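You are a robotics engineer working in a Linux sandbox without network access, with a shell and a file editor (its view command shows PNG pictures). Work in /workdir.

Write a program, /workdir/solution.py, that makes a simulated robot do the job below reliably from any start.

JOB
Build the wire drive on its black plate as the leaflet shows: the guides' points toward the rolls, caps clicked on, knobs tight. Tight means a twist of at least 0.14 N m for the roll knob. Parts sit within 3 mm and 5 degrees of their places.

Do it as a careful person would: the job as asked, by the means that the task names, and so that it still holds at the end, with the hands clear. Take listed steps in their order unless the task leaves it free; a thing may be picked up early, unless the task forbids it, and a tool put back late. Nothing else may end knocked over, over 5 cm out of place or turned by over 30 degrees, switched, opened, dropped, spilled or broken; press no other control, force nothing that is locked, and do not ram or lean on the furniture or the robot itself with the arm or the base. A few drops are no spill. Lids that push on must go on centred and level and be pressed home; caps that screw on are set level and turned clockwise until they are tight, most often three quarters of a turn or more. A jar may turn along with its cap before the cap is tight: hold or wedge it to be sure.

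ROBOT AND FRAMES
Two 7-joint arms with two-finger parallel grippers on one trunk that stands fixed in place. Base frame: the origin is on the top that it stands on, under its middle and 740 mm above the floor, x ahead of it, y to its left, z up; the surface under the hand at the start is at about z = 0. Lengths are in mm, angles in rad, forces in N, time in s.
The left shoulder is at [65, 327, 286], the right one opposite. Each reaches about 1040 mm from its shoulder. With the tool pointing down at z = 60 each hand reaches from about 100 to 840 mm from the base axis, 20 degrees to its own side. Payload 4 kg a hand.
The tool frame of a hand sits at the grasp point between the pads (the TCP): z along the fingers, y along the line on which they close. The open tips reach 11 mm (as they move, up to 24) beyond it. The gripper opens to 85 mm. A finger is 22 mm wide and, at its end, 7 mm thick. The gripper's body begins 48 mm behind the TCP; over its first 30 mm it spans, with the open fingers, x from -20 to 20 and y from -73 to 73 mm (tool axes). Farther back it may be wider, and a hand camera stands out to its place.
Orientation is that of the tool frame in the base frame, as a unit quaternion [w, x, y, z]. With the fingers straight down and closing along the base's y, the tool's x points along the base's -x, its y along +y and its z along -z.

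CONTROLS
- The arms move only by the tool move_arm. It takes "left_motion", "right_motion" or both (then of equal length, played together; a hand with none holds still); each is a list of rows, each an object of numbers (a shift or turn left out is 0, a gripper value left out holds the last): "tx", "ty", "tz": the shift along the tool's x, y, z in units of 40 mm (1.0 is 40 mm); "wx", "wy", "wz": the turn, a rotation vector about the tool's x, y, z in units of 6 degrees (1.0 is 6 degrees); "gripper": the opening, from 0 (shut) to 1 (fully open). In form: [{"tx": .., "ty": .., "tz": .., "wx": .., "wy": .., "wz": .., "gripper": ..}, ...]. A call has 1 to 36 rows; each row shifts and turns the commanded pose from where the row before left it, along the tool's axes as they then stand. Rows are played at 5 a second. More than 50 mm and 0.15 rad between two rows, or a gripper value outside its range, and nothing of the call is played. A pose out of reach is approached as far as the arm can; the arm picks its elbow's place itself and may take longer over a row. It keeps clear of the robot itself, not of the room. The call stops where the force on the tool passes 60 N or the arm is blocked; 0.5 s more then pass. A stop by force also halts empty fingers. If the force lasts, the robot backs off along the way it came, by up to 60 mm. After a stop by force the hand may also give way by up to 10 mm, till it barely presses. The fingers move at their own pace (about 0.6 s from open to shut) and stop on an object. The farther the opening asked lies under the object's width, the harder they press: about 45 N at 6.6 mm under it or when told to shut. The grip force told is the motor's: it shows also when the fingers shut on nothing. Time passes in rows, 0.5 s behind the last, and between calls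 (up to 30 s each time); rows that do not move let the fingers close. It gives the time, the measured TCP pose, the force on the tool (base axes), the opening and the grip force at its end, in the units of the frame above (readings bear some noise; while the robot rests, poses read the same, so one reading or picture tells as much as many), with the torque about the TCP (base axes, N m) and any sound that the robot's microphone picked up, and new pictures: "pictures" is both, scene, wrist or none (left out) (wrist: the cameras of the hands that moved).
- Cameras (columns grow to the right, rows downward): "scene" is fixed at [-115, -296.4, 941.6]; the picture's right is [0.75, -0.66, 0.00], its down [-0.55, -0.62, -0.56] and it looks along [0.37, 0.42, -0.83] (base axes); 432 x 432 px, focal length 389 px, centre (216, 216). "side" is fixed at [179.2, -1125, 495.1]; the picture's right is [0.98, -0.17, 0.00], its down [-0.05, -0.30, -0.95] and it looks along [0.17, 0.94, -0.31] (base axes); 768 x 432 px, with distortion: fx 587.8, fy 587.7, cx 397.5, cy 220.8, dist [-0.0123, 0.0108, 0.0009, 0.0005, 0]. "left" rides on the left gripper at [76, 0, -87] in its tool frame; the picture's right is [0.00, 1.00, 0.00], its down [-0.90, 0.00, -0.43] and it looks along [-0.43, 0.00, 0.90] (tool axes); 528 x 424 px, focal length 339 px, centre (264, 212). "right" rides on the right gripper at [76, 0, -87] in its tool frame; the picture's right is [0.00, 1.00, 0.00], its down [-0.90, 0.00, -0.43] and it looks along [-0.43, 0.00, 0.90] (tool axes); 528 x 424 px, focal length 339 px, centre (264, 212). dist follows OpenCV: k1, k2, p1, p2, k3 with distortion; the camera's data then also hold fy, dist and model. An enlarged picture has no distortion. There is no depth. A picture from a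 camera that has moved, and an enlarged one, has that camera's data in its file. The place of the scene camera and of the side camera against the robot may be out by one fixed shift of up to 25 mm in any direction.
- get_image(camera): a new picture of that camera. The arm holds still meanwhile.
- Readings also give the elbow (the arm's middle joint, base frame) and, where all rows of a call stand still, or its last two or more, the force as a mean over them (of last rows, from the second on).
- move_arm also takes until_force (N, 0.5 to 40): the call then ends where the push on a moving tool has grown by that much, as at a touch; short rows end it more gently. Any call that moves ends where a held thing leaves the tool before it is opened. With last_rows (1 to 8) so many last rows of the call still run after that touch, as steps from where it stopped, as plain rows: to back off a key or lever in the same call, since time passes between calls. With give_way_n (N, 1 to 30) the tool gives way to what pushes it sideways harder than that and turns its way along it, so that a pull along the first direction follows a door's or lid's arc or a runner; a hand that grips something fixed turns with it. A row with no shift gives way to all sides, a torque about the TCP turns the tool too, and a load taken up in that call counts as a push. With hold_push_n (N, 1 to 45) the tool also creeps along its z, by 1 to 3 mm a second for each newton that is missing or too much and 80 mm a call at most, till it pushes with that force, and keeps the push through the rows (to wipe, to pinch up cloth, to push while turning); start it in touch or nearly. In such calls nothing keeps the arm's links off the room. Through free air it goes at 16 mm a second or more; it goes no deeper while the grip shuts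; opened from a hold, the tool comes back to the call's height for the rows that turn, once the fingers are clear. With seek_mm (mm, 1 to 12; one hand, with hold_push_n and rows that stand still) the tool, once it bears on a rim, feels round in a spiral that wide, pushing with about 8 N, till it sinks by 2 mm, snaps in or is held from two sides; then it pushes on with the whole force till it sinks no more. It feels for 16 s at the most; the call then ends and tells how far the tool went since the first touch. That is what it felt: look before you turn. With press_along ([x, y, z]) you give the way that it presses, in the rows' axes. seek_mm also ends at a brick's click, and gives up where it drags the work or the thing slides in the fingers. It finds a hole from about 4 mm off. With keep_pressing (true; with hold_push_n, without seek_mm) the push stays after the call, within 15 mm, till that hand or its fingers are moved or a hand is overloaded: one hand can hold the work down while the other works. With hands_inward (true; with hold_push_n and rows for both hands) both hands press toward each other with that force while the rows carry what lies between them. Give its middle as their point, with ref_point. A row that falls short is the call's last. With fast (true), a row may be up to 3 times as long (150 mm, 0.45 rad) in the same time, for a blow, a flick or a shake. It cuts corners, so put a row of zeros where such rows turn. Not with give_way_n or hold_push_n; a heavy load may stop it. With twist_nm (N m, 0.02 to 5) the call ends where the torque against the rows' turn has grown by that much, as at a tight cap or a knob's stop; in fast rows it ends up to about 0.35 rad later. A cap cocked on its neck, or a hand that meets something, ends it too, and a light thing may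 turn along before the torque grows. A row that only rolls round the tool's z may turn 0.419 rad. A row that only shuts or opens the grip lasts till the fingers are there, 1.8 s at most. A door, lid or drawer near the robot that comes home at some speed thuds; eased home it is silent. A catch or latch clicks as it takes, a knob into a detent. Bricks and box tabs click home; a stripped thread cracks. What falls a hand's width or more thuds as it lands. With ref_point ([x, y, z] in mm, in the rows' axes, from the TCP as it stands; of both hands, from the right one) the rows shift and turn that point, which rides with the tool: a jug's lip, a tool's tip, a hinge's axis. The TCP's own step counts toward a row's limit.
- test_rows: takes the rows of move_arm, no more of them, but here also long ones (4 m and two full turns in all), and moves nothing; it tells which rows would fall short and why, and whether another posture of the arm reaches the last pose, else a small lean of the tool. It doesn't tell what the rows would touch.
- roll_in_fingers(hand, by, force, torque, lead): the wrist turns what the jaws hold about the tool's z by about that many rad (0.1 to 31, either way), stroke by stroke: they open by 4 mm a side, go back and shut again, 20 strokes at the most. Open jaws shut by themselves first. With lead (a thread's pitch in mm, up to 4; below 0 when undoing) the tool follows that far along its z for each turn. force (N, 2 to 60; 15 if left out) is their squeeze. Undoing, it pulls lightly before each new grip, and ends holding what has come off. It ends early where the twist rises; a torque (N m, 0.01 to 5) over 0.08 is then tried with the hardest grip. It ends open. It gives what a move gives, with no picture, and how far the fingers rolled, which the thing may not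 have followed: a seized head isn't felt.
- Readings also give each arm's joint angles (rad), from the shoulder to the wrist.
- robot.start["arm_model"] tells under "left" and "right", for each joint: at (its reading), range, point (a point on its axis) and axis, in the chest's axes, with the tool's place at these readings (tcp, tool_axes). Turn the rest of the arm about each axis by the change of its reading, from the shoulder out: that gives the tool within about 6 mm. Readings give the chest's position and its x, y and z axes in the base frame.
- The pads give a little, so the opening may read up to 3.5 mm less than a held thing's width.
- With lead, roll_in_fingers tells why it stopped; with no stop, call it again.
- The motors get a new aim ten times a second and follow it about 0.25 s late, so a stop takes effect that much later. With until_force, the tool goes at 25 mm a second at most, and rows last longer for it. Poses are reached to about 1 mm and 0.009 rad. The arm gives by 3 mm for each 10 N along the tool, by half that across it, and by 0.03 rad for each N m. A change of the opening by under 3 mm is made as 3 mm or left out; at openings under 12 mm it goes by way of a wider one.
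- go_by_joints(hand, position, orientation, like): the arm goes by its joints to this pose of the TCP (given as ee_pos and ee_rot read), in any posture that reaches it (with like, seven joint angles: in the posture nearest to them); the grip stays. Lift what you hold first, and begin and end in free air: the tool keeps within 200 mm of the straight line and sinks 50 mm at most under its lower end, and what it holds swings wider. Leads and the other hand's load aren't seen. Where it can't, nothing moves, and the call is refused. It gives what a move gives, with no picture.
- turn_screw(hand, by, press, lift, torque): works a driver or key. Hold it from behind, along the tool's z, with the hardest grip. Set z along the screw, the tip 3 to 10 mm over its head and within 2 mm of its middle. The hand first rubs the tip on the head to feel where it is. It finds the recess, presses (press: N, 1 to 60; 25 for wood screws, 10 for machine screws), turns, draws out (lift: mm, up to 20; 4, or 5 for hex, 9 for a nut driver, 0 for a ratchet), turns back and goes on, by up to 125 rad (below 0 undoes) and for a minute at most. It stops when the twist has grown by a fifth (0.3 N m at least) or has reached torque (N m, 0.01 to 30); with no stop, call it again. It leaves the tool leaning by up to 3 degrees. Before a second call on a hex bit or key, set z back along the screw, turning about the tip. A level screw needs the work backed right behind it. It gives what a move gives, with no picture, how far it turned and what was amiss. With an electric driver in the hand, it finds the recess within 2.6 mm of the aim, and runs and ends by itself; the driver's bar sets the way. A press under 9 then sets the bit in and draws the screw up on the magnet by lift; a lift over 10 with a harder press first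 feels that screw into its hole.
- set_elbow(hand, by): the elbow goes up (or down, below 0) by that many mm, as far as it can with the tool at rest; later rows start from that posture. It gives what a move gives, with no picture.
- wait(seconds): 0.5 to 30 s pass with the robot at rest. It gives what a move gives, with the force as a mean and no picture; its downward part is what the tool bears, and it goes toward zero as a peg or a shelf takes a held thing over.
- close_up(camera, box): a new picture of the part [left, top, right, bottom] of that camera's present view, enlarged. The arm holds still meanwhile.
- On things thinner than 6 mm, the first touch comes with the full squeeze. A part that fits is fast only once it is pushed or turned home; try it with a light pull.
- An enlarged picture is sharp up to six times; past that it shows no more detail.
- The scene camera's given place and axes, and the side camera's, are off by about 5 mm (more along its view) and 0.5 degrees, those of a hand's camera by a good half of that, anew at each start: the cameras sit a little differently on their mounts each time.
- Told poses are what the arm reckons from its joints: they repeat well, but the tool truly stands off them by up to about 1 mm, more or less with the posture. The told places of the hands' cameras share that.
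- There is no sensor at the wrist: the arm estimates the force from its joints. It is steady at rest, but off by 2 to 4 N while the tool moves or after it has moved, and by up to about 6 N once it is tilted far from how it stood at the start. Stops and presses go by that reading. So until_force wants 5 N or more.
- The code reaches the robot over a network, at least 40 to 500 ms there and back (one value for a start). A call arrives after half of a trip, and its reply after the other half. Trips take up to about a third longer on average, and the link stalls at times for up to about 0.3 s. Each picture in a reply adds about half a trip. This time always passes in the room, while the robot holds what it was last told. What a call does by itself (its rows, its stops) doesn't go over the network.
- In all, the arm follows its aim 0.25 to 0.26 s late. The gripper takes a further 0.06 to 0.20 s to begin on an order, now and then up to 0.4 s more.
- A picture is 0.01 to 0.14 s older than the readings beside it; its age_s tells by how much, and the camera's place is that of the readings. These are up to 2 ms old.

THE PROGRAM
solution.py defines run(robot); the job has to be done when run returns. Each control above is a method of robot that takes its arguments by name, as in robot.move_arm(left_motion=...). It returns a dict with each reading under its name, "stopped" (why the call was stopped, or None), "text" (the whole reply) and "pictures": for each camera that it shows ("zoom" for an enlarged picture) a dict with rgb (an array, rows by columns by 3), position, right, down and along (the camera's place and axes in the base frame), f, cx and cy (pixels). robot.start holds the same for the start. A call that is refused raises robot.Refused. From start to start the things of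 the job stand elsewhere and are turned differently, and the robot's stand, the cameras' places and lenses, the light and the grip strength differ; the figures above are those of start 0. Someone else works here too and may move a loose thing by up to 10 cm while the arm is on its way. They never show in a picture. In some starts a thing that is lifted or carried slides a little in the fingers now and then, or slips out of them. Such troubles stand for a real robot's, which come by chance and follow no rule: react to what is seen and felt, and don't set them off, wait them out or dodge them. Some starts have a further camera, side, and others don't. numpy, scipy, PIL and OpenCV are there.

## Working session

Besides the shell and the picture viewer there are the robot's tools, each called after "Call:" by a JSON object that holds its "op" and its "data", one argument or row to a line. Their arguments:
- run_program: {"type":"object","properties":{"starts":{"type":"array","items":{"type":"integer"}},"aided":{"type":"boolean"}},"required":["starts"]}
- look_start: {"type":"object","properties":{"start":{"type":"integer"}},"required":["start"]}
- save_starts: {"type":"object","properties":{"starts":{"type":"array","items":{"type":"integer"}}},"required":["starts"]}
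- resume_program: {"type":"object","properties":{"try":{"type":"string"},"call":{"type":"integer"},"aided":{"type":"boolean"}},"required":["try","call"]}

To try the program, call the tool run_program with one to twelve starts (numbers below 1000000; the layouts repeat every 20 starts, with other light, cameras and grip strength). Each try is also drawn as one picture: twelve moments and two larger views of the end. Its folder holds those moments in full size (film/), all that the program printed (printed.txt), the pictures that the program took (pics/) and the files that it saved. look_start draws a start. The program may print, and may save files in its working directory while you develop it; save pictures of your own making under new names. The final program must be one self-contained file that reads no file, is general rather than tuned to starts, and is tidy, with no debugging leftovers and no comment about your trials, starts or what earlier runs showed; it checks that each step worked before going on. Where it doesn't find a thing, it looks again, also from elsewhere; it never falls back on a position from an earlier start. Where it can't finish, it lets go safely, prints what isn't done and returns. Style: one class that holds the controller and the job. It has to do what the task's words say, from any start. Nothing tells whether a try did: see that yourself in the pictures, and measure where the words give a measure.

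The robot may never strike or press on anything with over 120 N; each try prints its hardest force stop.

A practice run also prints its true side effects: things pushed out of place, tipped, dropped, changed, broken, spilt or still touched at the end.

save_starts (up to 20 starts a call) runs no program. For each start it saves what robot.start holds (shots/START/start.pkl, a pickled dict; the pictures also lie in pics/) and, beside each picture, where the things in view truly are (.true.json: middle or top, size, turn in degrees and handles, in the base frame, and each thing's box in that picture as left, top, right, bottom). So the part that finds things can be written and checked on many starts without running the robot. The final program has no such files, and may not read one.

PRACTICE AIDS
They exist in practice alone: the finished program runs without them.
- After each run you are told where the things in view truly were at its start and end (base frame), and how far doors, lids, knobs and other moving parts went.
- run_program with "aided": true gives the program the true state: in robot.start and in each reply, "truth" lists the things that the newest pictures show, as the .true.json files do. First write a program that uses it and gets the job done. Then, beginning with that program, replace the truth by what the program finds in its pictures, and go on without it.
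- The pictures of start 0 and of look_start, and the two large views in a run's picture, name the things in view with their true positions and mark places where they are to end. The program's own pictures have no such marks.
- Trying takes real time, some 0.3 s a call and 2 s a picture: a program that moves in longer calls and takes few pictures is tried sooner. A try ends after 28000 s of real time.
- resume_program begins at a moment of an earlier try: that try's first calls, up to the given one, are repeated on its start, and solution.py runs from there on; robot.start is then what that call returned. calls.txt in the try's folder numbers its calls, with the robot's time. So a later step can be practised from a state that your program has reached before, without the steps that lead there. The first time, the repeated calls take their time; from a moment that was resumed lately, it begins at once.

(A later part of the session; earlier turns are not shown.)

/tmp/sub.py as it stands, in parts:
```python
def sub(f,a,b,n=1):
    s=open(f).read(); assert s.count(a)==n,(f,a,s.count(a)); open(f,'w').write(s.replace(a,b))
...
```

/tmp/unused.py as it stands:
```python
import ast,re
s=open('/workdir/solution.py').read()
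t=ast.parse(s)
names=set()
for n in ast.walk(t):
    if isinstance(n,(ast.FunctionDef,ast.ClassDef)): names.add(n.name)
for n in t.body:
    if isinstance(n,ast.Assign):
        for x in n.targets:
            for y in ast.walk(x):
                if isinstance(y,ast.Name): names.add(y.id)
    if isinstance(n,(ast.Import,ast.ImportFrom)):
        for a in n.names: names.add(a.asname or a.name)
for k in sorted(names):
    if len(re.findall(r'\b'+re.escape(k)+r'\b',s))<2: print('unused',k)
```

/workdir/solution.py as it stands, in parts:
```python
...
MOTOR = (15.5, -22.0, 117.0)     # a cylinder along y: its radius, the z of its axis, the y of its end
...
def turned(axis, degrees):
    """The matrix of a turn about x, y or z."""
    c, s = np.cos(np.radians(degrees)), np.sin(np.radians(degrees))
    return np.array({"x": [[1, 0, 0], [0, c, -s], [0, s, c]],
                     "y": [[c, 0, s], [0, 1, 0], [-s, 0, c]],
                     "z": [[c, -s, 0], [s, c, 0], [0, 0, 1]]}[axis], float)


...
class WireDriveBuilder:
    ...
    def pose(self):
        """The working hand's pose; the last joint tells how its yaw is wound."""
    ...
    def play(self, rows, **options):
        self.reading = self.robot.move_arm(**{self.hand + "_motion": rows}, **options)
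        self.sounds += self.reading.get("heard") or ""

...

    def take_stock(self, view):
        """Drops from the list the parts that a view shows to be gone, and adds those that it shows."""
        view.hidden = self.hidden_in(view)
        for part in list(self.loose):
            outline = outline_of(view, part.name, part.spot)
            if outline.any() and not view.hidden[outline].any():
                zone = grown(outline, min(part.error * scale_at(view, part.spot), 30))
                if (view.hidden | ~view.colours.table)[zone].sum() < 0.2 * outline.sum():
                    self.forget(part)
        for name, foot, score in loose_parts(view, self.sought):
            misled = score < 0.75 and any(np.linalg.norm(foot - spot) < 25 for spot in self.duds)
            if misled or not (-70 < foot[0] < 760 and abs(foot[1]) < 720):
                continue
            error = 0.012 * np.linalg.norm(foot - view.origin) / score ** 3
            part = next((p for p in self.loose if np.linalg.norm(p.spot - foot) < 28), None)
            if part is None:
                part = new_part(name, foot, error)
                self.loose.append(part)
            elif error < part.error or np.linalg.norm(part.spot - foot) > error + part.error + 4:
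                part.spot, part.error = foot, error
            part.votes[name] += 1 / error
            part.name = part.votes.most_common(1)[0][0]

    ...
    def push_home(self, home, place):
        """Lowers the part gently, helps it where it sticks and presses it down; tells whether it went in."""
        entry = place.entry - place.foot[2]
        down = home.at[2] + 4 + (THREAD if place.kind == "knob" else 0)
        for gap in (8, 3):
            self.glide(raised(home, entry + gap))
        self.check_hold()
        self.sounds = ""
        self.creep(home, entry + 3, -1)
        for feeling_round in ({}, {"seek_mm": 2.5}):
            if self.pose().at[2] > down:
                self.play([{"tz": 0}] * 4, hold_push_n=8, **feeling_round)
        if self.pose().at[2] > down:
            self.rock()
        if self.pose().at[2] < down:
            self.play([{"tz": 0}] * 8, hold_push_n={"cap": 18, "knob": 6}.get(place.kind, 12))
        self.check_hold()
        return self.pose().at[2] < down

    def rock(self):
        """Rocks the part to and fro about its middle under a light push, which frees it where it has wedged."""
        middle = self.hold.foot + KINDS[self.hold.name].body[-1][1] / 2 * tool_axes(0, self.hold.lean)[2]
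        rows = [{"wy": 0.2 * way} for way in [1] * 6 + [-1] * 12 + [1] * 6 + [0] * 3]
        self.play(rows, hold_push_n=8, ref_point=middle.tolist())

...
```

```bash
cd /workdir; python3 /tmp/seeks.py 051 | head -60; cat /tmp/seeks.py; cat dev/harness.py; ls runs | tail -15
```

```text
start147 plain roll   entry 14 creep z13.7 F[-0.9 -0.3 0.8] | press z13.6 | seek z0.2 4s xy1.8 [-2.0, -0.9, -13.4] | press z0.0 True
start147 plain roll   entry 14 creep z13.6 F[-1.6 -1.4 0.4] | press z13.4 | seek z0.0 5s xy2.3 [-2.4, -0.6, -13.1] | press z-0.1 True
start147 grooved roll entry 14 creep z13.5 F[-1.2 2.3 2.6] | press z13.5 | seek z-0.1 5s xy1.5 [-1.7, -0.1, -13.5] | press z-0.2 True
start147 knob         entry 12 creep z11.0 F[-1.1 1.1 2.3] | press z6.3 | press z6.3 True
start148 plain roll   entry 14 creep z13.4 F[-0.4 -2.5 0.9] | press z13.4 | seek z0.1 5s xy1.6 [-2.0, -0.5, -13.6] | press z0.1 True
start148 grooved roll entry 14 creep z13.6 F[0.3 -2.3 2.2] | press z13.6 | seek z-0.1 4s xy1.0 [0.0, -1.5, -13.6] | press z-0.3 True
start149 roll gear    entry 36 creep z24.2 F[1.2 -0.8 1.1] | press z24.2 | seek z0.0 5s xy0.8 [-0.9, -1.3, -24.2] | press z-0.2 True
start149 roll gear    entry 33 creep z21.6 F[-0.4 -2.1 -1.0] | press z11.1 | seek z-0.7 18s xy2.2 [-1.4, -0.8, -0.9] | press z-0.7 True
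start149 plain roll   entry 14 creep z13.5 F[-1.4 -0.7 -0.3] | press z13.3 | seek z0.1 8s xy2.1 [-2.0, 1.1, -13.3] | press z-0.2 True
start149 plain roll   entry 14 creep z13.5 F[-0.7 -0.6 1.2] | press z6.4 | seek z0.1 7s xy1.6 [-1.4, -1.0, 0.0] | press z-0.2 True
start149 grooved roll entry 14 creep z13.4 F[0.1 -0.7 1.3] | press z12.4 | seek z-0.1 5s xy1.4 [-2.0, -1.2, -12.6] | press z-0.5 True
start149 grooved roll entry 14 creep z13.5 F[0.3 -0.9 0.9] | press z12.6 | seek z4.4 4s xy0.8 [-1.5, 0.4, -8.2] | rock z-0.8 | press z-0.8 True
start150 roll gear    entry 36 creep z24.4 F[0.2 0.5 1.2] | press z24.3 | seek z0.0 5s xy0.6 [-1.6, -0.1, -24.3] | press z0.0 True
start150 roll gear    entry 33 creep z24.1 F[0.2 -0.3 1.3] | press z24.1 | seek z-0.2 5s xy1.1 [-1.5, -1.4, -24.4] | press z-0.2 True
start150 grooved roll entry 14 creep z13.4 F[0.3 0.3 0.7] | press z13.4 | seek z-0.5 10s xy0.4 [0.4, 0.1, -13.9] | press z-0.5 True
start150 grooved roll entry 14 creep z13.2 F[0.2 0.0 0.9] | press z13.2 | seek z-0.3 12s xy1.0 [0.4, 1.3, -13.6] | press z-0.7 True
start151 roll gear    entry 36 creep z24.0 F[1.8 0.3 -0.7] | press z23.6 | seek z-0.3 5s xy1.5 [-1.5, 2.3, -23.9] | press z-0.4 True
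start151 roll gear    entry 33 creep z18.3 F[1.4 1.8 -3.7] | press z3.3 | press z0.0 True
start151 plain roll   entry 14 creep z13.5 F[0.0 0.6 1.9] | press z13.5 | seek z0.1 6s xy1.8 [-0.6, 2.1, -13.4] | press z-0.3 True
start151 plain roll   entry 14 creep z13.4 F[1.9 -0.6 0.2] | press z13.1 | seek z-0.4 4s xy1.3 [-2.0, 0.5, -13.1] | press z-0.5 True
start151 grooved roll entry 14 creep z13.8 F[3.2 -0.3 -0.6] | press z13.8 | seek z0.1 10s xy1.4 [1.2, 1.4, -13.5] | press z-0.3 True
start151 grooved roll entry 14 creep z13.5 F[-0.3 1.0 2.3] | press z13.4 | seek z0.2 4s xy1.3 [-0.8, -1.3, -13.3] | press z0.0 True
start151 cap          entry 9 creep z8.9 F[-0.5 0.7 1.2] | press z2.9 | press z0.3 True
start151 knob         entry 12 creep z11.8 F[-0.8 1.2 0.5] | press z11.8 | seek z5.9 6s xy1.5 [-0.4, -2.2, -5.7] | press z5.9 True
start152 plain roll   entry 14 creep z13.4 F[0.5 -1.0 1.0] | press z7.7 | seek z-1.8 18s xy1.3 [0.8, -0.9, -1.7] | press z-1.8 True
start152 grooved roll entry 14 creep z13.4 F[-0.2 -0.1 0.7] | press z13.2 | seek z7.5 4s xy0.4 [-0.3, -0.4, -5.7] | rock z-1.4 | press z-1.4 True
start152 grooved roll entry 14 creep z13.2 F[-1.8 1.0 2.8] | press z13.2 | seek z-0.2 3s xy0.5 [-0.3, 0.7, -13.6] | press z-0.2 True
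start153 roll gear    entry 36 creep z24.4 F[-1.1 2.5 -0.1] | press z23.9 | seek z-1.7 19s xy1.2 [0.3, -0.3, -2.0] | press z-1.7 True
start153 plain roll   entry 14 creep z13.4 F[-0.7 -0.3 1.9] | press z13.4 | seek z-0.2 5s xy1.9 [-2.6, -0.8, -13.7] | press z-0.5 True
start153 plain roll   entry 14 creep z13.3 F[-0.8 0.5 -0.4] | press z4.7 | seek z-2.1 17s xy0.5 [0.0, 0.3, -2.0] | press z-2.1 True
start153 grooved roll entry 14 creep z13.7 F[0.0 1.0 -1.2] | press z7.3 | seek z-1.3 9s xy1.0 [0.1, 0.9, -5.4] | press z-1.6 True
start153 inlet guide  entry 14 creep z4.4 F[0.5 3.1 1.1] | press z4.2 | seek z4.0 17s xy1.3 [0.8, 0.5, -0.3] | rock z4.0 False
start153 cap          entry 9 creep z6.7 F[2.5 0.1 1.3] | press z1.5 | press z-0.1 True
start154 roll gear    entry 33 creep z23.7 F[-2.0 -1.1 0.4] | press z17.6 | seek z-0.1 7s xy1.6 [0.1, -0.8, -0.2] | press z-0.1 True
start154 plain roll   entry 14 creep z13.5 F[-1.7 0.1 0.1] | press z13.5 | seek z-0.2 4s xy2.1 [-1.4, -1.5, -13.6] | press z-0.4 True
start154 plain roll   entry 14 creep z13.5 F[-0.2 0.9 0.3] | press z4.9 | seek z-0.7 18s xy0.7 [-0.2, 0.4, -0.9] | press z-0.7 True
start154 grooved roll entry 14 creep z13.5 F[-0.9 0.2 1.3] | press z13.4 | seek z-0.1 3s xy0.9 [-0.7, -0.4, -13.4] | press z-0.1 True
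start154 grooved roll entry 14 creep z13.2 F[-0.8 0.8 1.6] | press z7.6 | seek z-1.1 18s xy1.0 [-0.2, -0.5, -0.9] | press z-1.2 True
start155 plain roll   entry 14 creep z13.5 F[1.8 -0.8 0.6] | press z13.3 | seek z6.6 17s xy0.7 [-0.6, 0.5, -6.8] | rock z5.3 False
start155 plain roll   entry 14 creep z13.6 F[2.6 -3.6 0.5] | press z13.5 | seek z-0.4 4s xy2.3 [-2.9, 0.2, -13.9] | press z-0.5 True
start155 plain roll   entry 14 creep z12.9 F[2.7 1.4 1.9] | press z8.0 | seek z-0.3 2s xy0.5 [0.0, -0.5, -6.0] | press z-0.3 True
start155 grooved roll entry 14 creep z13.4 F[-1.5 0.8 0.7] | press z8.4 | seek z-3.3 18s xy1.7 [1.6, 0.0, -2.6] | press z-3.3 True
start156 plain roll   entry 14 creep z13.6 F[-0.6 -0.3 1.0] | press z13.5 | seek z-0.1 5s xy1.9 [-2.6, 0.0, -13.5] | press z-0.2 True
start156 grooved roll entry 14 creep z13.6 F[-0.5 -0.2 0.9] | press z13.3 | seek z0.1 4s xy0.2 [0.3, 0.2, -13.5] | press z-0.2 True
start157 grooved roll entry 14 creep z13.6 F[1.9 -1.2 0.8] | press z13.6 | seek z-0.7 10s xy1.6 [1.1, 1.5, -14.3] | press z-0.7 True
start157 grooved roll entry 14 creep z13.6 F[1.5 -1.2 2.1] | press z12.2 | seek z4.9 3s xy0.8 [-1.3, 0.6, -7.5] | rock z-1.3 | press z-1.3 True
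start157 knob         entry 12 creep z11.6 F[-0.3 -0.1 0.2] | press z6.6 | press z6.6 True
start158 plain roll   entry 14 creep z13.7 F[-0.9 0.6 2.2] | press z13.3 | seek z3.5 3s xy0.7 [-1.1, -0.4, -9.7] | press z-0.4 True
start158 grooved roll entry 14 creep z13.3 F[-1.7 1.2 0.7] | press z12.2 | seek z7.0 8s xy0.4 [-1.0, 0.4, -5.2] | rock z-1.7 | press z-1.7 True
Counter({'roll gear': 48, 'cap': 36, 'plain roll': 25, 'grooved roll': 24, 'knob': 24, 'drive gear': 13, 'inlet guide': 13, 'middle guide': 12, 'outlet guide': 12})
import re,glob,sys,numpy as np
exec(open('/workdir/src/a_head.py').read())
P={p.name:p for p in PLACES}
tot=Counter()
for fn in sorted(glob.glob('/workdir/runs/'+sys.argv[1]+'*/log.txt')):
    L=open(fn).read().split('\n')
    for i,l in enumerate(L):
        m=re.search(r'PUSH_HOME P\(([-\d.]+),([-\d.]+),([-\d.]+).*\) (.*)',l)
        if not m: continue
        home=np.array([float(x) for x in m.groups()[:3]]); pl=P[m.group(4)]; entry=pl.entry-pl.foot[2]
        tot[pl.kind]+=1
        seg=[]
        for k in L[i+1:]:
            seg.append(k)
            if re.search(r'\d {5,7}= (True|False)',k) or '!!' in k: break
        if any('seek_mm' in k or "'hold_push_n': 8" in k for k in seg):
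            out=[];t0=None
            for k in seg:
                mm=re.search(r'^\s*\d+\s+([\d.]+)\s+> move \w (\d+) (\{.*?\})? ?\[([^\]]*)\] F \[([^\]]*)\]',k)
                if not mm: continue
                t=float(mm.group(1)); at=np.array(mm.group(4).split(),float)-home
                if mm.group(3):
                    tag='seek' if 'seek' in mm.group(3) else 'rock' if 'ref_point' in mm.group(3) else 'creep' if 'until' in mm.group(3) else 'press'
                    out.append(f"{tag} z{at[2]:.1f}"+(f" {t-t0:.0f}s xy{np.hypot(*at[:2]):.1f}" if tag=='seek' else f" F[{mm.group(5)}]" if tag=='creep' else '')+(' '+re.search(r"touch': (\[.*?\])",k).group(1) if "touch': [" in k and re.search(r"touch': (\[.*?\])",k) else ''))
                t0=t
            print(fn.split('/')[-2][-8:],pl.kind.ljust(12),'entry',entry,' | '.join(out),seg[-1].split()[-1])
print(tot)


# ---- DEV HARNESS
import pickle as _pk, time as _tm, traceback as _tb, os as _os
np.set_printoptions(suppress=True, precision=2, linewidth=200)
_LOG = []; _REC = []; _FITS = []; _ST = dict(depth=0, n=0, t=0.0)
def _log(*a): _LOG.append(f"{_ST['n']:4d} {_ST['t']:6.1f} " + '  ' * _ST['depth'] + ' '.join(_fmt(x) for x in a))
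def _fmt(x):
    if isinstance(x, Place): return x.name
    if isinstance(x, Pose): return f"P({x.at[0]:.1f},{x.at[1]:.1f},{x.at[2]:.1f},y{x.yaw:.1f},l{x.lean:.1f})"
    if isinstance(x, Grip): return f'G({x.merit:.1f},{_fmt(x.part)},{x.hand},{_fmt(x.pose)},{x.width},{x.opening})'
    if isinstance(x, Hold): return f"H({x.name},{x.foot},l{x.lean:.1f},t{x.twist:.1f},w{x.width})"
    if isinstance(x, SimpleNamespace): return 'view' if hasattr(x, 'rgb') else f"<{x.name} {x.spot[:2].round(1)}{' T%.0f/%.0f' % x.rest[:2] if x.rest.tilt else ''}>"
    if isinstance(x, (float, np.floating)): return f"{x:.2f}"
    if isinstance(x, (list, tuple)): return '[' + ' '.join(_fmt(y) for y in x[:20]) + ']'
    return str(x)
class _Spy:
    def __init__(s, r): s._r = r; s.start = r.start; s.Refused = r.Refused; _REC.append(('start', {}, _pack(r.start)))
    def __getattr__(s, name):
        def call(**kw):
            try: rep = getattr(s._r, name)(**kw)
            except s.Refused as e:
                _REC.append((name, kw, str(e))); _log('REFUSED', name, e); raise
            _ST['n'] += 1; _ST['t'] = rep.get('t', _ST['t']); _REC.append((name, kw, _pack(rep)))
            h = kw.get('hand') or kw.get('camera') or ('left' if 'left_motion' in kw else 'right')
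            if h + '_ee_pos' in rep:
                o = {k: v for k, v in kw.items() if not k.endswith('motion') and k != 'hand'}
                rows = kw.get(h + '_motion', [])
                extra = {k: v for k, v in rep.items() if not k.startswith(('left_', 'right_', 'chest', 'left joints', 'right joints', 'stopped in')) and k not in ('text', 't', 'pictures', 'truth') and v is not None}
                _log('>', name[:4], h[0], len(rows), '' if name == 'go_by_joints' else o or '', str(rep[h + '_ee_pos']).replace(',', ''), 'F', str(rep[h + '_wrist_force']).replace(',', ''), 'w', str(rep[h + '_width']), 'j', ' '.join(f'{x:.1f}' for x in rep[h + '_joint angles']), {k: (v[:70] if isinstance(v, str) else v) for k, v in extra.items()} or '')
                if name == 'roll_in_fingers' or 'seek_mm' in kw: _log('  TEXT', [l for l in rep['text'].split('\n') if not l.startswith(('left_', 'right_', 'chest', 'left joints', 'right joints'))])
            elif name == 'test_rows': _log('> test', rep['text'][:200])
            else: _log('>', name)
            return rep
        return call
def _pack(rep):
    rep = dict(rep)
    rep['pictures'] = {k: {**p, 'rgb': cv2.imencode('.png', p['rgb'], [cv2.IMWRITE_PNG_COMPRESSION, 1])[1]} for k, p in (rep.get('pictures') or {}).items()}
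    return rep
def _wrap(name, after=None):
    f = getattr(WireDriveBuilder, name)
    def g(self, *a, **k):
        _log(name.upper(), *a); _ST['depth'] += 1
        try:
            r = f(self, *a, **k)
            if after: _log('=', after(self, r))
            return r
        except RuntimeError as e:
            _log('!!', e); raise
        finally: _ST['depth'] -= 1
    setattr(WireDriveBuilder, name, g)
for _n, _a in dict(survey=lambda s, r: [s.plate, s.leaflet, s.loose], calibrate=lambda s, r: [s.plate, s.mount[s.hand][:3], s.mount[s.hand][3:] * 1000],
                   pick=lambda s, r: s.hold, inspect=lambda s, r: [r, s.loose[-1]], rock=None, clear=None, click_on=lambda s, r: [r, s.sounds], roll=lambda s, r: r, search=lambda s, r: s.loose, travel=None, look_round=None,
                   measure_hold=lambda s, r: s.hold, locate_plate=lambda s, r: r - s.plate, fit=None, push_home=lambda s, r: r, line_up=lambda s, r: r, screw_down=None, put_down=None,
                   install=None, recover=None, confirm=lambda s, r: r, search_plate=lambda s, r: [p for p in s.loose if p.spot[2] > 9], grasp=lambda s, r: s.hold).items():
    if hasattr(WireDriveBuilder, _n): _wrap(_n, _a)
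_fit_edges = fit_edges
def fit_edges(views, model, guess, spread, reaches, blur):
    state, share = _fit_edges(views, model, guess, spread, reaches, blur)
    name = model.args[0] if hasattr(model, 'args') else 'plate'
    _log('fit_edges', name, state[:6], 'd', state[:len(guess)][:6] - np.array(guess)[:6], 'share', share)
    _FITS.append(dict(n=_ST['n'], name=name, views=views, state=state, share=share, guess=guess, spread=spread))
    return state, share
_mt = measure_tumbled
def measure_tumbled(view, name, spot):
    n = len(_LOG), len(_FITS); r = _mt(view, name, spot); del _LOG[n[0]:], _FITS[n[1]:]
    _log('tumbled', name, r[0], 'tilt', r[1].tilt, 'evidence', r[2]); return r
def run(robot):
    t0 = _tm.process_time()
    try:
        b = WireDriveBuilder(_Spy(robot)); globals()['_B'] = b
        exec(globals().get('_MAIN', 'b.build()'))
    except Exception:
        _LOG.append(_tb.format_exc()); print(_tb.format_exc()[-600:])
    if not globals().get('_REPLAY'):
        open('log.txt', 'w').write('\n'.join(_LOG) + '\n'); _pk.dump(_REC, open('rec.pkl', 'wb'))
    print('calls', _ST['n'], 't', _ST['t'], 'cpu', round(_tm.process_time() - t0), 'troubles', [l.split('!!')[1] for l in _LOG if '!!' in l][:0])
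050_start18
050_start3
050_start7
051_start147
051_start148
051_start149
051_start150
051_start151
051_start152
051_start153
051_start154
051_start155
051_start156
051_start157
051_start158
```

```bash
cd /workdir; mkdir -p dev/src_051 && cp src/* dev/src_051/; cat > /tmp/e1.py <<'EOF'
exec(open('/tmp/sub.py').read())
sub(C,'''        for feeling_round in ({}, {"seek_mm": 2.5}):
            if self.pose().at[2] > down:
                self.play([{"tz": 0}] * 4, hold_push_n=8, **feeling_round)
        if self.pose().at[2] > down:
            self.rock()
''','''        self.sink(down)
        if self.pose().at[2] > down:
            self.play([{"tz": 0}] * 4, hold_push_n=8, seek_mm=2.5)
        if self.pose().at[2] > down:
            self.rock()
''')
sub(C,'''    def rock(self):
''','''    def sink(self, down):
        """Pushes the part lightly straight on, for as long as the hand sinks and isn't down at this height."""
        before = np.inf
        while down < self.pose().at[2] < before - 1:
            before = self.pose().at[2]
            self.play([{"tz": 0}] * 4, hold_push_n=8)

    def rock(self):
''')
sub(C,'''            misled = score < 0.75 and any(np.linalg.norm(foot - spot) < 25 for spot in self.duds)
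            if misled or not (-70 < foot[0] < 760 and abs(foot[1]) < 720):
                continue
''','''            misled = score < 0.75 and any(np.linalg.norm(foot - spot) < 25 for spot in self.duds)
            if misled or not self.on_open_table(foot):
                continue
''')
sub(C,'''    def take_stock(self, view):
''','''    def on_open_table(self, spot):
        """Whether a spot lies on the table, and not in the shade under the motor."""
        x, y, _ = (spot - self.plate[:3]) @ turned("z", self.plate[3])
        return -70 < spot[0] < 760 and abs(spot[1]) < 720 and not (abs(x) < MOTOR[0] + 5 and 0 < y < MOTOR[2])

    def take_stock(self, view):
''')
EOF
python3 /tmp/e1.py; dev/build.sh final; python3 /tmp/unused.py; awk 'length>120' solution.py; cat src/b_vision.py
```

```text
1649 solution.py
unused __init__
unused run

# ---------------------------------------------------------------- pictures

def camera_axes(picture):
    return Rotation.from_matrix(np.array([picture["right"], picture["down"], picture["along"]]).T).as_matrix()


def project(view, points):
    """The pixels at which these points show."""
    local = (np.asarray(points, float) - view.origin) @ view.axes
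    return view.centre + view.f * local[..., :2] / np.maximum(local[..., 2:], 1.0)


def cast(view, pixels, height):
    """Where the rays through these pixels meet the level plane at this height."""
    flat = (np.asarray(pixels, float) - view.centre) / view.f
    rays = np.concatenate([flat, np.ones(flat.shape[:-1] + (1,))], -1) @ view.axes.T
    return view.origin + rays * (height - view.origin[2]) / np.minimum(rays[..., 2:], -0.05)


def remounted(view, mount):
    """The view with its camera shifted (mm) and turned (rad) in its own axes."""
    return SimpleNamespace(**{**vars(view), "origin": view.origin + view.axes @ mount[:3],
                              "axes": view.axes @ Rotation.from_rotvec(mount[3:]).as_matrix()})


def reframed(view, origin, axes):
    """The view in the frame that has this origin and these axes."""
    return SimpleNamespace(**{**vars(view), "origin": (view.origin - origin) @ axes, "axes": axes.T @ view.axes})


def lookup(image, pixels):
    """The image's values at these pixels, zero outside of it."""
    u, v = np.floor(pixels[..., 0]).astype(int), np.floor(pixels[..., 1]).astype(int)
    inside = (u >= 0) & (u < image.shape[1]) & (v >= 0) & (v < image.shape[0])
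    values = image[np.where(inside, v, 0), np.where(inside, u, 0)]
    return values * (inside if image.ndim == 2 else inside[..., None])


def shadow_of(view, *solids):
    """Mask of the pixels that convex solids, given by their corners, cover."""
    mask = np.zeros(view.rgb.shape[:2], np.uint8)
    for corners in solids:
        if ((corners - view.origin) @ view.axes[:, 2]).max() > 10:
            pixels = np.clip(project(view, corners) - 0.5, -3e4, 3e4)
            cv2.fillConvexPoly(mask, cv2.convexHull(np.round(pixels * 8).astype(np.int32)), 1, shift=3)
    return mask > 0


def grown(mask, pixels):
    size = 2 * max(1, int(round(pixels))) + 1
    return cv2.dilate(mask.astype(np.uint8), cv2.getStructuringElement(cv2.MORPH_ELLIPSE, (size, size))) > 0


def colour_masks(view):
    """Sorts the pixels by colour, against the table top's colour in this very picture."""
    log = np.log(cv2.GaussianBlur(view.rgb.astype(np.float32), (0, 0), 0.7) + 8)
    warm, tan, light = log[..., 0] - log[..., 1], log[..., 1] - log[..., 2], log.mean(2)
    table = (tan > 0.16) & (tan < 0.6) & (warm > -0.03) & (warm < 0.33) & (light > 4.1)
    if table.sum() < 500:
        table = np.ones_like(table)
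    for spread in (0.15, 0.08):
        near = np.hypot(warm - np.median(warm[table]), tan - np.median(tan[table])) < spread
        table = table & near if (table & near).any() else table
    warm, tan, light = (x - np.median(x[table]) for x in (warm, tan, light))
    golden = (abs(warm) < 0.28) & (tan > 0.11)
    masks = {
        "table": (np.hypot(warm, tan) < 0.095) & (light > -0.9),
        "green": (warm < -0.35) & (tan > -0.15),
        "blue": (warm < -0.12) & (tan < -0.42),
        "red": (warm > 0.35) & (tan < 0.05 + 0.25 * warm),
        "orange": (warm > 0.28) & (tan > 0.05 + 0.25 * warm),
        "yellow": golden & (tan > 0.42 - 0.35 * light),
        "brass": golden & (tan < 0.42 - 0.35 * light),
    }
    vivid = masks["green"] | masks["blue"] | masks["red"]
    halo = grown(cv2.morphologyEx(vivid.astype(np.uint8), cv2.MORPH_OPEN, np.ones((3, 3))), 2)
    grey = ((tan < -0.075) | (light < -0.9)) & (abs(warm + 0.07) < 0.25) & (tan < 0.25) & ~halo
    gleam = cv2.morphologyEx(light, cv2.MORPH_TOPHAT, np.ones((45, 45))) * (grey & (light > -0.2))
    white = gleam > np.maximum(0.13, 0.4 * ndimage.maximum_filter(gleam, 35))
    slope = np.linalg.norm([cv2.Sobel(log, -1, *order) / 8 for order in ((1, 0), (0, 1))], axis=(0, 3))
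    return SimpleNamespace(light=light, slope=slope, grey=grey, white=white, **masks)


def blobs(mask):
    """The mask's patches, with their holes filled."""
    solid = ndimage.binary_fill_holes(cv2.morphologyEx(mask.astype(np.uint8), cv2.MORPH_CLOSE, np.ones((3, 3))))
    solid = cv2.morphologyEx(solid.astype(np.uint8), cv2.MORPH_OPEN, np.ones((3, 3)))
    count, labels, stats, _ = cv2.connectedComponentsWithStats(solid, connectivity=4)
    return [labels == label for label in range(1, count) if stats[label, cv2.CC_STAT_AREA] > 40]


def middle_of(mask):
    moments = cv2.moments(mask.astype(np.uint8), True)
    return np.array([moments["m10"], moments["m01"]]) / max(moments["m00"], 1) + 0.5


def outline_of(view, name, spot):
    """The pixels that show a standing part's colour."""
    if name == "middle guide":  # only its top is white: its sides mirror the table
        return shadow_of(view, cylinder_corners(spot + 40.5 * UP, 7.4, 1.5))
    return shadow_of(view, *(cylinder_corners(spot, *cylinder) for cylinder in KINDS[name].body))


def match_part(view, blob, name):
    """Where a part of this kind would stand to give this patch, and how well it would (0 to 1)."""
    colours, middle = view.colours, middle_of(blob)
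    spot = cast(view, middle, 0.4 * KINDS[name].body[-1][1]) * [1, 1, 0]
    scale = scale_at(view, spot)
    for _ in range(3):
        outline = outline_of(view, name, spot)
        seen = outline & ~view.hidden
        if not seen.any():
            return spot, 0.0
        spot = spot + cast(view, middle, 0) - cast(view, middle_of(seen), 0)
    rim = grown(outline, 9 * scale) & ~grown(outline, 3 * scale) & ~view.hidden
    whole_border = grown(blob, 1) & grown(~blob, 1)
    border = whole_border & ~grown(view.hidden, 2)
    light, brass = np.median(colours.light[blob]), colours.brass & (name in GUIDES)
    points = brass[shadow_of(view, cylinder_corners(spot + 14 * UP, 20, 6))].sum() / scale ** 2
    telling = {"knob": light < -0.6, "roll gear": light > -1.3, "middle guide": 5 < points < 220}.get(name, True)
    if not (telling and rim.any() and border.any()) or np.percentile(colours.slope[border], 35) < 0.03:
        return spot, 0.0
    overlap, around = (blob & seen).sum() / (blob | seen).sum(), (colours.table | brass)[rim].mean()
    return spot, overlap * min(1.0, around / 0.7) * (border.sum() / whole_border.sum()) ** 0.5


def stands_out(view, blob, scale):
    """Whether a patch, whatever its shape, is a thing of its own on the table."""
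    rim = grown(blob, 10 * scale) & ~grown(blob, 5 * scale) & ~view.hidden
    sharp = np.percentile(view.colours.slope[grown(blob, 1) & grown(~blob, 1)], 50) > 0.05
    apart = view.hidden[grown(blob, 2) & ~blob].mean() < 0.38 and view.colours.table[rim].sum() > 0.75 * rim.sum()
    return sharp and apart and blob.sum() > 150 * scale ** 2


def loose_parts(view, sought):
    """The parts on the table in a view: (kind, spot, score) for each; the kind that is sought may lie any way up."""
    found, best = [], []
    for colour in sorted({kind.colour for kind in KINDS.values()}):
        names = [name for name in KINDS if KINDS[name].colour == colour]
        for blob, name in itertools.product(blobs(getattr(view.colours, colour) & ~view.hidden), names):
            middle = cast(view, middle_of(blob), 12) * [1, 1, 0]
            scale, far = scale_at(view, middle), np.linalg.norm((middle - view.origin)[:2])
            if view.origin[2] > 0.75 * far and 90 < blob.sum() / scale ** 2 < 4500:
                spot, score = match_part(view, blob, name)
                if name == sought and score < 0.72 and stands_out(view, blob, scale):
                    spot, score = middle, max(score, 0.51)
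                found.append((name, spot, score))
    for name, spot, score in sorted(found, key=lambda candidate: -candidate[2]):
        if score > 0.5 and all(np.linalg.norm(spot - other[1]) > 28 for other in best):
            best.append((name, spot, score))
    return best


def find_plate(views):
    """The plate's rough frame, from its dark top and white arrow, or None."""
    step = 2.0
    xs, ys = np.arange(40, 720, step), np.arange(-480, 480, step)
    grid = np.stack([*np.meshgrid(xs, ys), np.full((len(ys), len(xs)), PLATE_TOP)], -1)
    dark, seen, light = (np.zeros(grid.shape[:2], np.float32) for _ in range(3))
    for view in views:
        pixels, free = project(view, grid), ~view.fingers
        dark += lookup(view.colours.grey & (view.colours.light < -0.25) & free, pixels)
        light += lookup(view.colours.light * free, pixels)
        seen += lookup(free, pixels)
    evidence, light = (2 * dark - seen) / np.maximum(seen, 1), light / np.maximum(seen, 1)
    local = np.stack(np.meshgrid(*[np.arange(-75, 76) * step] * 2), -1)
    best = (0.0, None)
    for yaw in range(0, 180, 2):
        outside = (abs(local @ turned("z", yaw)[:2, :2]) - [100, 70]).max(-1)
        inner, rim = outside < 0, (outside > 0) & (outside < 22)
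        match = cv2.filter2D(evidence, -1, (inner / inner.sum() - rim / rim.sum()).astype(np.float32))
        row, column = np.unravel_index(match.argmax(), match.shape)
        if match[row, column] > best[0]:
            best = (match[row, column], (xs[column], ys[row], yaw))
    if best[0] < 0.7:
        return None
    x, y, yaw = best[1]
    light = ndimage.maximum_filter(light, 5)
    arrow = np.array([(u, ARROW[0][1]) for u in range(44, 76, 2)])

    def arrow_light(angle):
        return lookup(light, (arrow @ turned("z", angle)[:2, :2].T + [x - xs[0], y - ys[0]]) / step + 0.5).mean()

    return np.array([x, y, PLATE_TOP, wrapped(max((yaw, yaw + 180), key=arrow_light))])


def find_leaflet(views, plate):
    """The leaflet's frame: origin in the middle of its lower edge, y away from its reader."""
    half, back, top = LEAFLET
    slope = np.array([0, back, top]) / np.hypot(back, top)
    paper = [(u, 0, 0) + slope * s for u in np.linspace(4 - half, half - 4, 30) for s in (3, 6)]
    paper += [(u * (half - 4), 0, 0) + slope * s for u in (-1, 1) for s in range(15, 200, 15)]
    table = [(u, -v, 0) for u in np.linspace(-half, half, 30) for v in (4, 9)]
    table += [(u * (half + 6), 0, 0) + slope * s for u in (-1, 1) for s in range(0, 50, 4)]
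    maps = []
    for view in views:
        white = view.colours.grey & (view.colours.light > -0.3)
        contrast = (white.astype(np.float32) - view.colours.table) * ~view.fingers
        maps.append(cv2.GaussianBlur(contrast, (0, 0), 1.5))
    points, signs = np.array(paper + table), np.r_[np.ones(len(paper)), -np.ones(len(table))]
    best = np.array([*placed(plate, [0, 165, 0])[:2], plate[3]])
    for steps, counts in (((7, 14, 2.5), (11, 7, 6)), ((2, 3, 0.6), (4, 5, 4))):
        shifts = np.array(list(itertools.product(*(np.arange(-n, n + 1) * s for s, n in zip(steps[:2], counts)))))
        options = []
        for yaw in best[2] + np.arange(-counts[2], counts[2] + 1) * steps[2]:
            spots = points @ turned("z", yaw).T + np.c_[best[:2] + shifts, np.zeros(len(shifts))][:, None]
            score = sum(lookup(m, project(view, spots)) @ signs for m, view in zip(maps, views))
            options.append((score.max(), *(best[:2] + shifts[score.argmax()]), yaw))
        best = np.array(max(options)[1:])
    return np.array([*best[:2], 0.0, best[2]])


# ------------------------------------------------- fitting edges to pictures
# An edge model takes the camera's place in the thing's own frame and gives
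# points on the edges that show from there, with the edges' directions.

def line(start, end, count, trim=0.12):
    start, end = np.array(start, float), np.array(end, float)
    points = start + np.linspace(trim, 1 - trim, count)[:, None] * (end - start)
    return points, np.tile(unit(end - start), (count, 1))


def polygon(corners, z, counts, trim=0.12):
    ends = zip(corners, [*corners[1:], corners[0]], itertools.cycle(counts))
    return [line((*a, z), (*b, z), count, trim) for a, b, count in ends]


def arc(radius, z, count, middle=0.0, span=360.0):
    angles = np.radians(middle + span * ((np.arange(count) + 0.5) / count - 0.5))
    c, s, zero = np.cos(angles), np.sin(angles), np.zeros(count)
    return np.c_[radius * c, radius * s, zero + z], np.c_[-s, c, zero]


def lip(radius, z, bevel, count, eye):
    """A top's chamfered edge (bevel below 0 in a bore): the chamfer's middle where it shows."""
    points, directions = arc(1.0, 0.0, count)
    shown = 0.25 + 0.25 * np.sign(bevel) * points @ unit(eye * [1, 1, 0])
    return points * (radius + shown * bevel)[:, None] + np.outer(z - shown * abs(bevel), UP), directions


def rounded(edge, radius, eye):
    """The outline of a rod of this radius round an edge that runs anticlockwise."""
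    points, directions = edge
    return points + radius * unit(np.cross(directions, eye - points)), directions


def flanks(radius, low, high, eye, count):
    """The two straight sides of an upright cylinder."""
    spread = np.degrees(np.arccos(min(1.0, radius / max(np.linalg.norm(eye[:2]), 1e-6))))
    feet = [turned("z", heading(eye) + side * spread)[:, 0] * radius for side in (-1, 1)]
    return [line(foot + low * UP, foot + high * UP, count) for foot in feet]


def plate_edges(eye):
    """The plate's arrow and its rounded rim."""
    edges = polygon(ARROW, 0.3, (6, 2, 10, 2, 10, 2, 6), 0.25)
    corners = [(95.9, -65.9), (95.9, 65.9), (-95.9, 65.9), (-95.9, -65.9)]
    for points, directions in polygon(corners, -3.8, (22, 30), 0.04):
        facing = np.cross(directions[0], UP) @ (eye - points[0]) > 0
        edges.append(rounded((points - facing * 4.55 * UP, directions), 4.1, eye))
    return edges


def block_edges(name, eye):
    """The edges of a guide's block, which are rounded by 1 mm, but for the stretches that its brass may hide."""
    half, edges = np.array([KINDS[name].width / 2, KINDS[name].width / 2 - 1, 20]), []
    for k, *signs in itertools.product(range(3), (1, -1), (1, -1)):
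        along, *faces = np.roll(np.eye(3), -k, 0) * np.c_[[1, *signs]]
        middle = 21 * UP + sum(faces) * half
        facing = [(eye - middle) @ face > 0 for face in faces]
        points, directions = line(middle - along * half, middle + along * half, 20 if k == 2 else 12, 0.05)
        outward = unit(sum(faces) if all(facing) else np.cross(along, eye - middle))
        clear = abs(points[:, 2] - 17.5) > 7
        if middle[2] < 20 and eye[2] > 1:
            clear = (abs((points - middle) @ along) > 0.65 * half[k]) & (middle[0] >= 0)
        if any(facing) and not (all(facing) and k == 2):
            edges.append((points[clear] + outward * np.sign(outward @ sum(faces)), directions[clear]))
    return edges


def brass_edges(name, eye):
    """The flanks of a guide's brass cones, and the rim where one leaves the block."""
    aside, edges = unit(np.cross([1, 0, 0], eye - 17 * UP)), []
    for cone in GUIDES[name]:
        start, root = cone[0]
< truncated lines 290-291 >
...n (1, -1)]
        if eye[0] * np.sign(start) > 25 and abs(start) < 10:
            points, directions = arc(root, start, 10, heading((eye - 17 * UP)[1:]), 120)
            edges.append((np.roll(points, 1, 1) + 17 * UP, np.roll(directions, 1, 1)))
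    return edges


def whole_edges(name, eye):
    """A part's edges together with those of a guide's brass."""
    return part_edges(name, eye) + (brass_edges(name, eye) if name in GUIDES else [])


def round_edges(name, eye):
    """The rims and sides of a round part from any side: what its body doesn't hide, evenly spread as they show."""
    body, bore, edges, low = KINDS[name].body, BORES.get(name), [], 0
    for radius, top in body:
        edges += [arc(radius - 0.3, z, int(6 * radius)) for z in (low, top) if z in (0, top)]
        edges += flanks(radius, low, top, eye, top - low)
        low = top
    for z in (0,) if name == "cap" else (0, low):
        edges += [arc(bore, z, 60)] if bore else polygon(SQUARE, z, (12,))
    if name.endswith("gear"):  # wherever the teeth stand, they give lines along the rim and toward the axis
        (radius, top), outward = body[0], arc(1.0, 0, 70)[0]
        edges += [(outward * (radius - 1.4) + z * UP, outward) for z in (0, top)]
        edges += [(outward * radius + z * UP, 0 * outward + UP) for z in (2.5, 7.5)]
    points, directions = (np.vstack(column) for column in zip(*edges))
    rays = unit(eye - points)
    x, y, z = (points[:, None] + rays[:, None] * np.arange(1.0, 45, 2)[:, None]).T
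    hidden = np.any([(np.hypot(x, y) < radius - 0.4) & (z > 0) & (z < top) for radius, top in body], axis=(0, 1))
    cells = np.round(rays[~hidden] @ null_space([eye]) * np.linalg.norm(eye) / 1.5)
    spread = np.unique(cells, axis=0, return_index=True)[1]
    return [(points[~hidden][spread], directions[~hidden][spread])]


def fallen_edges(name, rest, eye):
    """The edges of a part that has fallen over."""
    axes = turned("y", rest.tilt) @ turned("z", rest.twist)
    edges = (whole_edges if name in GUIDES else round_edges)(name, (eye - rest.foot) @ axes)
    return [(points @ axes.T + rest.foot, directions @ axes.T) for points, directions in edges]


def part_edges(name, eye):
    """The edges that show best on an upright part: its rims, its bore and its sides."""
    near = heading(eye)
    if name.endswith("gear"):
        bore = polygon(SQUARE, 24, (14,)) if name == "drive gear" else [lip(BORES[name], 24, -0.5, 50, eye)]
        return [*bore, lip(10.48, 24, 0.5, 40, eye), *flanks(11, 12, 23, eye, 6)]
    if name.endswith("roll"):
        return [lip(19.53, 13, 0.5, 60, eye), lip(11.8, 13, -0.5, 40, eye), arc(20, 0.5, 20, near, 120)]
    if name == "cap":
        return [rounded(arc(11.3, 12.8, 44, near + 180, 190), 2.2, eye), arc(13.4, 0.2, 36, near, 150)]
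    if name == "knob":
        return [arc(3.3, 27.7, 30), arc(12.05, 27.6, 50), arc(13.9, 0.4, 26, near, 140)]
    return block_edges(name, eye)


def pose_axes(pose):
    """The axes of a thing's pose (x, y, z, yaw, tilt about x, tilt about y)."""
    return turned("x", pose[4]) @ turned("y", pose[5]) @ turned("z", pose[3])


def edge_points(view, model, pose):
    edges = model((view.origin - pose[:3]) @ pose_axes(pose))
    return tuple(np.vstack(column) for column in zip(*edges))


def traced(view, edges, pose):
    """The pixels of a thing's edge points, and the edges' normals there."""
    axes = pose_axes(pose)
    pixels = project(view, edges[0] @ axes.T + pose[:3])
    along = unit(project(view, (edges[0] + 0.1 * edges[1]) @ axes.T + pose[:3]) - pixels)
    return pixels, np.c_[-along[:, 1], along[:, 0]]


def scale_at(view, point):
    """Pixels for each mm at this point."""
    return view.f / ((point[:3] - view.origin) @ view.axes[:, 2])


def smoothed(view, pixels):
    return cv2.GaussianBlur(np.log(view.rgb.astype(np.float32) + 14), (0, 0), max(pixels, 0.7))


def nearest_edges(image, pixels, normals, reach):
    """How far along each normal the clearest edge lies, and how clear it is."""
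    offsets = np.linspace(-reach, reach, 41)
    samples = (pixels[:, None] + normals[:, None] * offsets[:, None] - 0.5).astype(np.float32)
    profile = cv2.remap(image, samples[..., 0], samples[..., 1], cv2.INTER_LINEAR, borderMode=cv2.BORDER_REPLICATE)
    gap = int(np.clip(round(10 / reach), 1, 5))
    slope = np.linalg.norm(profile[:, 2 * gap:] - profile[:, :-2 * gap], axis=2) / (gap * reach / 10)
    offsets = offsets[gap:-gap]
    peak = (slope * np.exp(-0.5 * (offsets / reach) ** 2)).argmax(1)
    height = slope[np.arange(len(peak)), peak]
    crest = np.maximum(slope - 0.8 * height[:, None], 0) * (abs(offsets - offsets[peak, None]) < 0.4 * reach)
    inside = ((pixels > 3) & (pixels < np.array(image.shape[1::-1]) - 3)).all(1)
    height = height * inside * (peak > 0) * (peak < len(offsets) - 1)
    return (crest * offsets).sum(1) / (crest.sum(1) + 1e-9), height


def fit_edges(views, model, guess, spread, reaches, blur):
    """Fits a thing's pose to its edges in the views.

    guess and spread hold the pose's six numbers and may go on with six for the
    camera's mount; a spread of zero holds a number fixed. Gives the numbers and the
    share of the edge points in sight that the pictures bear out.
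    """
    guess, spread = (np.r_[x, np.zeros(12 - len(x))] for x in (guess, spread))
    free, state = np.flatnonzero(spread), guess.copy()
    images = [smoothed(view, blur * scale_at(view, guess)) for view in views]

    def misfit(numbers, matches):
        return np.concatenate([((traced(remounted(view, numbers[6:]), edges, numbers)[0] - found) * normals).sum(1)
                               / scale for view, edges, found, normals, scale in matches])

    for reach in reaches:
        matches, weights, in_sight = [], [], 0
        for view, image in zip(views, images):
            seen_from, scale = remounted(view, state[6:]), scale_at(view, state)
            edges = edge_points(seen_from, model, state)
            pixels, normals = traced(seen_from, edges, state)
            offsets, clear = nearest_edges(image, pixels, normals, max(reach * scale, 2.0))
            visible = lookup(~view.fingers, pixels)
            in_sight += visible.sum()
            clear = clear * max(1.0, blur * scale) * visible
            matches.append((view, edges, pixels + normals * offsets[:, None], normals, scale))
            weights.append(np.where(clear > 0.025, clear / (clear + 0.05), 0))
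        weights, noise = np.concatenate(weights), reach / 4
        for _ in range(3):
            errors = misfit(state, matches)
            slopes = np.stack([(misfit(state + np.eye(12)[k] * spread[k] * 1e-3, matches) - errors) * 1e3
                               for k in free], 1)
            trust = weights / (1 + (errors / noise) ** 2) / (4 * noise) ** 2
            pull = slopes.T @ (trust * errors) + (state - guess)[free] / spread[free]
            state[free] -= spread[free] * np.linalg.solve(slopes.T * trust @ slopes + np.eye(len(free)), pull)
    borne_out = (abs(misfit(state, matches)) < 0.45) & (weights > 0)
    return state, borne_out.sum() / max(in_sight, 0.3 * len(weights))


def level_grid(reach, step):
    """Level shifts, about step apart, up to reach in x and y."""
    ranges = [np.linspace(-limit, limit, 2 * int(limit / step) + 1) for limit in reach]
    return np.array(list(itertools.product(*ranges, [0])))


def edge_strengths(view, model, poses, shifts):
    """For each pose and shift: how clear an edge (0 to 1) the picture has along each of a thing's edge points."""
    scale = scale_at(view, poses[0])
    image = smoothed(view, 0.45 * scale)
    dx, dy = (cv2.Sobel(image, -1, *order) * ~view.fingers[..., None] * scale / 8 for order in ((1, 0), (0, 1)))
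    tensor = np.stack([(dx * dx).sum(2), (dx * dy).sum(2), (dy * dy).sum(2)], -1)
    for pose in poses:
        edges = edge_points(view, model, pose)
        normals = traced(view, edges, pose)[1]
        values = lookup(tensor, project(view, edges[0] @ pose_axes(pose).T + pose[:3] + shifts[:, None]))
        across = np.maximum((values * np.c_[normals[:, 0] ** 2, 2 * normals.prod(1), normals[:, 1] ** 2]).sum(-1), 0)
        along = np.maximum(values[..., 0] + values[..., 2] - across, 0)
        strength = np.maximum(np.sqrt(across) - np.sqrt(along), 0)
        yield strength / (strength + 0.15)


def clearness(view, model, pose, reach):
    """How clear (0 to 1) a thing's edges show at this pose, or up to reach beside it."""
    return next(edge_strengths(view, model, [pose], level_grid((reach, reach), 0.3))).mean(1).max()


def search_edges(view, model, poses, reach, step=0.6):
    """The pose, of these shifted level by up to reach, that lays a thing's edges best on the picture."""
    shifts = level_grid(reach, step)
    scores = np.array([strengths.mean(1) for strengths in edge_strengths(view, model, poses, shifts)])
    pose, shift = np.unravel_index(scores.argmax(), scores.shape)
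    return poses[pose] + np.r_[shifts[shift], 0, 0, 0]


def find_on_plate(views, name, plate):
    """The spot on the plate where the views show a loose part, standing or lying, or None."""
    spots, scores = placed(plate, level_grid((100, 70), 1.5)), []
    for tilt, period in ((0, KINDS[name].period), (90, 360)):
        model = partial(fallen_edges, name, leaning_rest(name, tilt)._replace(twist=tilt))
        poses = [np.r_[plate[:3], yaw, 0, 0] for yaw in range(0, period or 1, 12)]
        scores.append([[(clear - 0.2).sum(1) for clear in edge_strengths(view, model, poses, spots - plate[:3])]
                       for view in views])
    scores = np.maximum(np.hstack(scores), 0).sum(0).max(0)
    best = spots[scores.argmax()]
    return best if scores.max() > 1.3 * scores[np.linalg.norm(spots - best, axis=1) > 20].max() + 12 else None


def fit_part(view, model, guess, spread):
    """Fits a part's pose to an enlarged picture."""
    pose, share = fit_edges([view], model, guess, spread, (1.5, 0.9, 0.6, 0.6), 0.15)
    return pose[:6], share


def measure_standing(view, name, spot):
    """The pose of a part that stands near this spot, and the share of its edges that show."""
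    model, period = partial(whole_edges, name), KINDS[name].period
    poses = [np.r_[spot, yaw, 0, 0] for yaw in range(0, period or 1, 6)]
    pose, share = fit_part(view, model, search_edges(view, model, poses, (15, 15)), [2, 2, 0.5, 5 * (period > 0)])
    if name == "cap":  # upside down, it has the same outline but shows its bore
        share *= clearness(view, lambda eye: [arc(BORES[name], 15, 30)], pose, 1.8) < 0.3
    return pose, share


def measure_fallen(view, name, spot):
    """The pose of a guide that lies near this spot, how it rests, and the share of its edges that show."""
    poses, options = [np.r_[spot, yaw, 0, 0] for yaw in range(0, 360, 6)], []
    for rest in fallen_rests(name):
        model = partial(fallen_edges, name, rest)
        pose, share = fit_part(view, model, search_edges(view, model, poses, (15, 15), 0.9), [2, 2, 0.5, 5])
        options.append((pose, rest, share))
    return max(options, key=lambda option: option[2])


def measure_tumbled(view, name, spot):
    """The pose of a round part near this spot, whichever way up it is, how it rests, and how much speaks for it."""
    options = []
    for tilt in (0, 30, 45, 60, 75, 90) + (() if name.endswith("roll") else (105, 120, 135, 150, 180)):
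        rest, loose = leaning_rest(name, tilt), 5 * (tilt % 180 > 0)
        model = partial(fallen_edges, name, rest)
        poses = [np.r_[spot, yaw, 0, 0] for yaw in range(0, 360 if loose else 90, 8)]
        guess = search_edges(view, model, poses, (15, 15), 0.9)
        pose, share = fit_edges([view], model, guess, [2, 2, 4, 5, loose, loose], (2.2, 1.5, 0.9, 0.6, 0.6), 0.15)
        evidence = (next(edge_strengths(view, model, [pose], np.zeros((1, 3)))) - 0.1).sum() * share
        axis, foot = (pose_axes(pose) @ vector for vector in (turned("y", tilt)[:, 2], rest.foot))
        if loose:
            pose[3], tilt = heading(axis), np.degrees(np.arccos(axis[2]))
        rest = Rest(tilt, 0.0, (foot + (pose[2] - spot[2]) * UP) @ turned("z", pose[3]))
        options.append((pose[:6], rest, evidence * (1 if abs(wrapped(tilt, 90)) < 6 else 0.85)))
    return max(options, key=lambda option: option[2])


def identify(view, name, spot):
    """The kind, pose and rest of the part near this spot, which was taken for this kind, or None."""
    alike = [other for other in KINDS if KINDS[other].colour == KINDS[name].colour]
    name, pose, share = max(((name, *measure_standing(view, name, spot)) for name in alike), key=lambda r: r[2])
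    if name in GUIDES and share < 0.85:
        *fallen, fallen_share = measure_fallen(view, name, spot)
        if fallen_share > max(share + 0.08, 0.75):
            return name, *fallen
    elif share < 0.8:
        other, *tumbled, evidence = max(((name, *measure_tumbled(view, name, spot)) for name in alike),
                                        key=lambda r: r[3])
        if evidence > (14 if other.endswith("gear") else 28) and (tumbled[1].tilt > 20 or share < 0.62):
            return other, *tumbled
    return (name, pose, STANDING) if share > (0.75 if name in GUIDES else 0.62) else None


def measure_held(view, name, gripped):
    """The pose of a part in the fingers, in a view in the upright hand's frame: as gripped, slid down or tipped."""
    model, twist, up = partial(whole_edges, name), 4 * (name == "drive gear"), pose_axes(gripped)[:, 2]
    pose, share = fit_part(view, model, gripped, [1, 1, 0.3, twist, 0, 0.3])
    lower = [gripped - np.r_[drop * up, 0, 0, 0] for drop in np.arange(1.5, 15, 0.75)]
    slid, slid_share = fit_part(view, model, search_edges(view, model, lower, (0, 0.6)), [0.15, 0.5, 2, twist, 0, 1])
    stayed = abs(pose[0] - gripped[0]) < 1.2 and share > slid_share - 0.15
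    if not stayed and share < slid_share + 0.15:
        pose, share = slid, slid_share
    if share < 0.7:
        pivot = (KINDS[name].tips[0] + 5) * up
        askew = [gripped + np.r_[pivot - turned("y", tilt) @ pivot, 0, 0, tilt] for tilt in range(-36, 37, 3)]
        tipped = fit_part(view, model, search_edges(view, model, askew, (6, 0.6)), [1, 0.5, 1.5, twist, 0, 3])
        if tipped[1] > max(share + 0.15, 0.75):
            return tipped
    return pose, share


def measure_at_home(view, name, foot, yaw):
    """The pose of a part that should sit on this spot, and the share of its edges that show."""
    model = partial(part_edges, name)
    guess = search_edges(view, model, [np.r_[foot, yaw, 0, 0]], (1.8, 1.8))
    pose, share = fit_part(view, model, guess, [1, 1, 0.7, 6 * (KINDS[name].period > 0)])
    if KINDS[name].period == 360:  # turned about, a guide's block looks the same but its brass doesn't
        brass = partial(brass_edges, name)
        share *= clearness(view, brass, pose, 0.6) > clearness(view, brass, pose + [0, 0, 0, 180, 0, 0], 0.6)
    return pose, share
```

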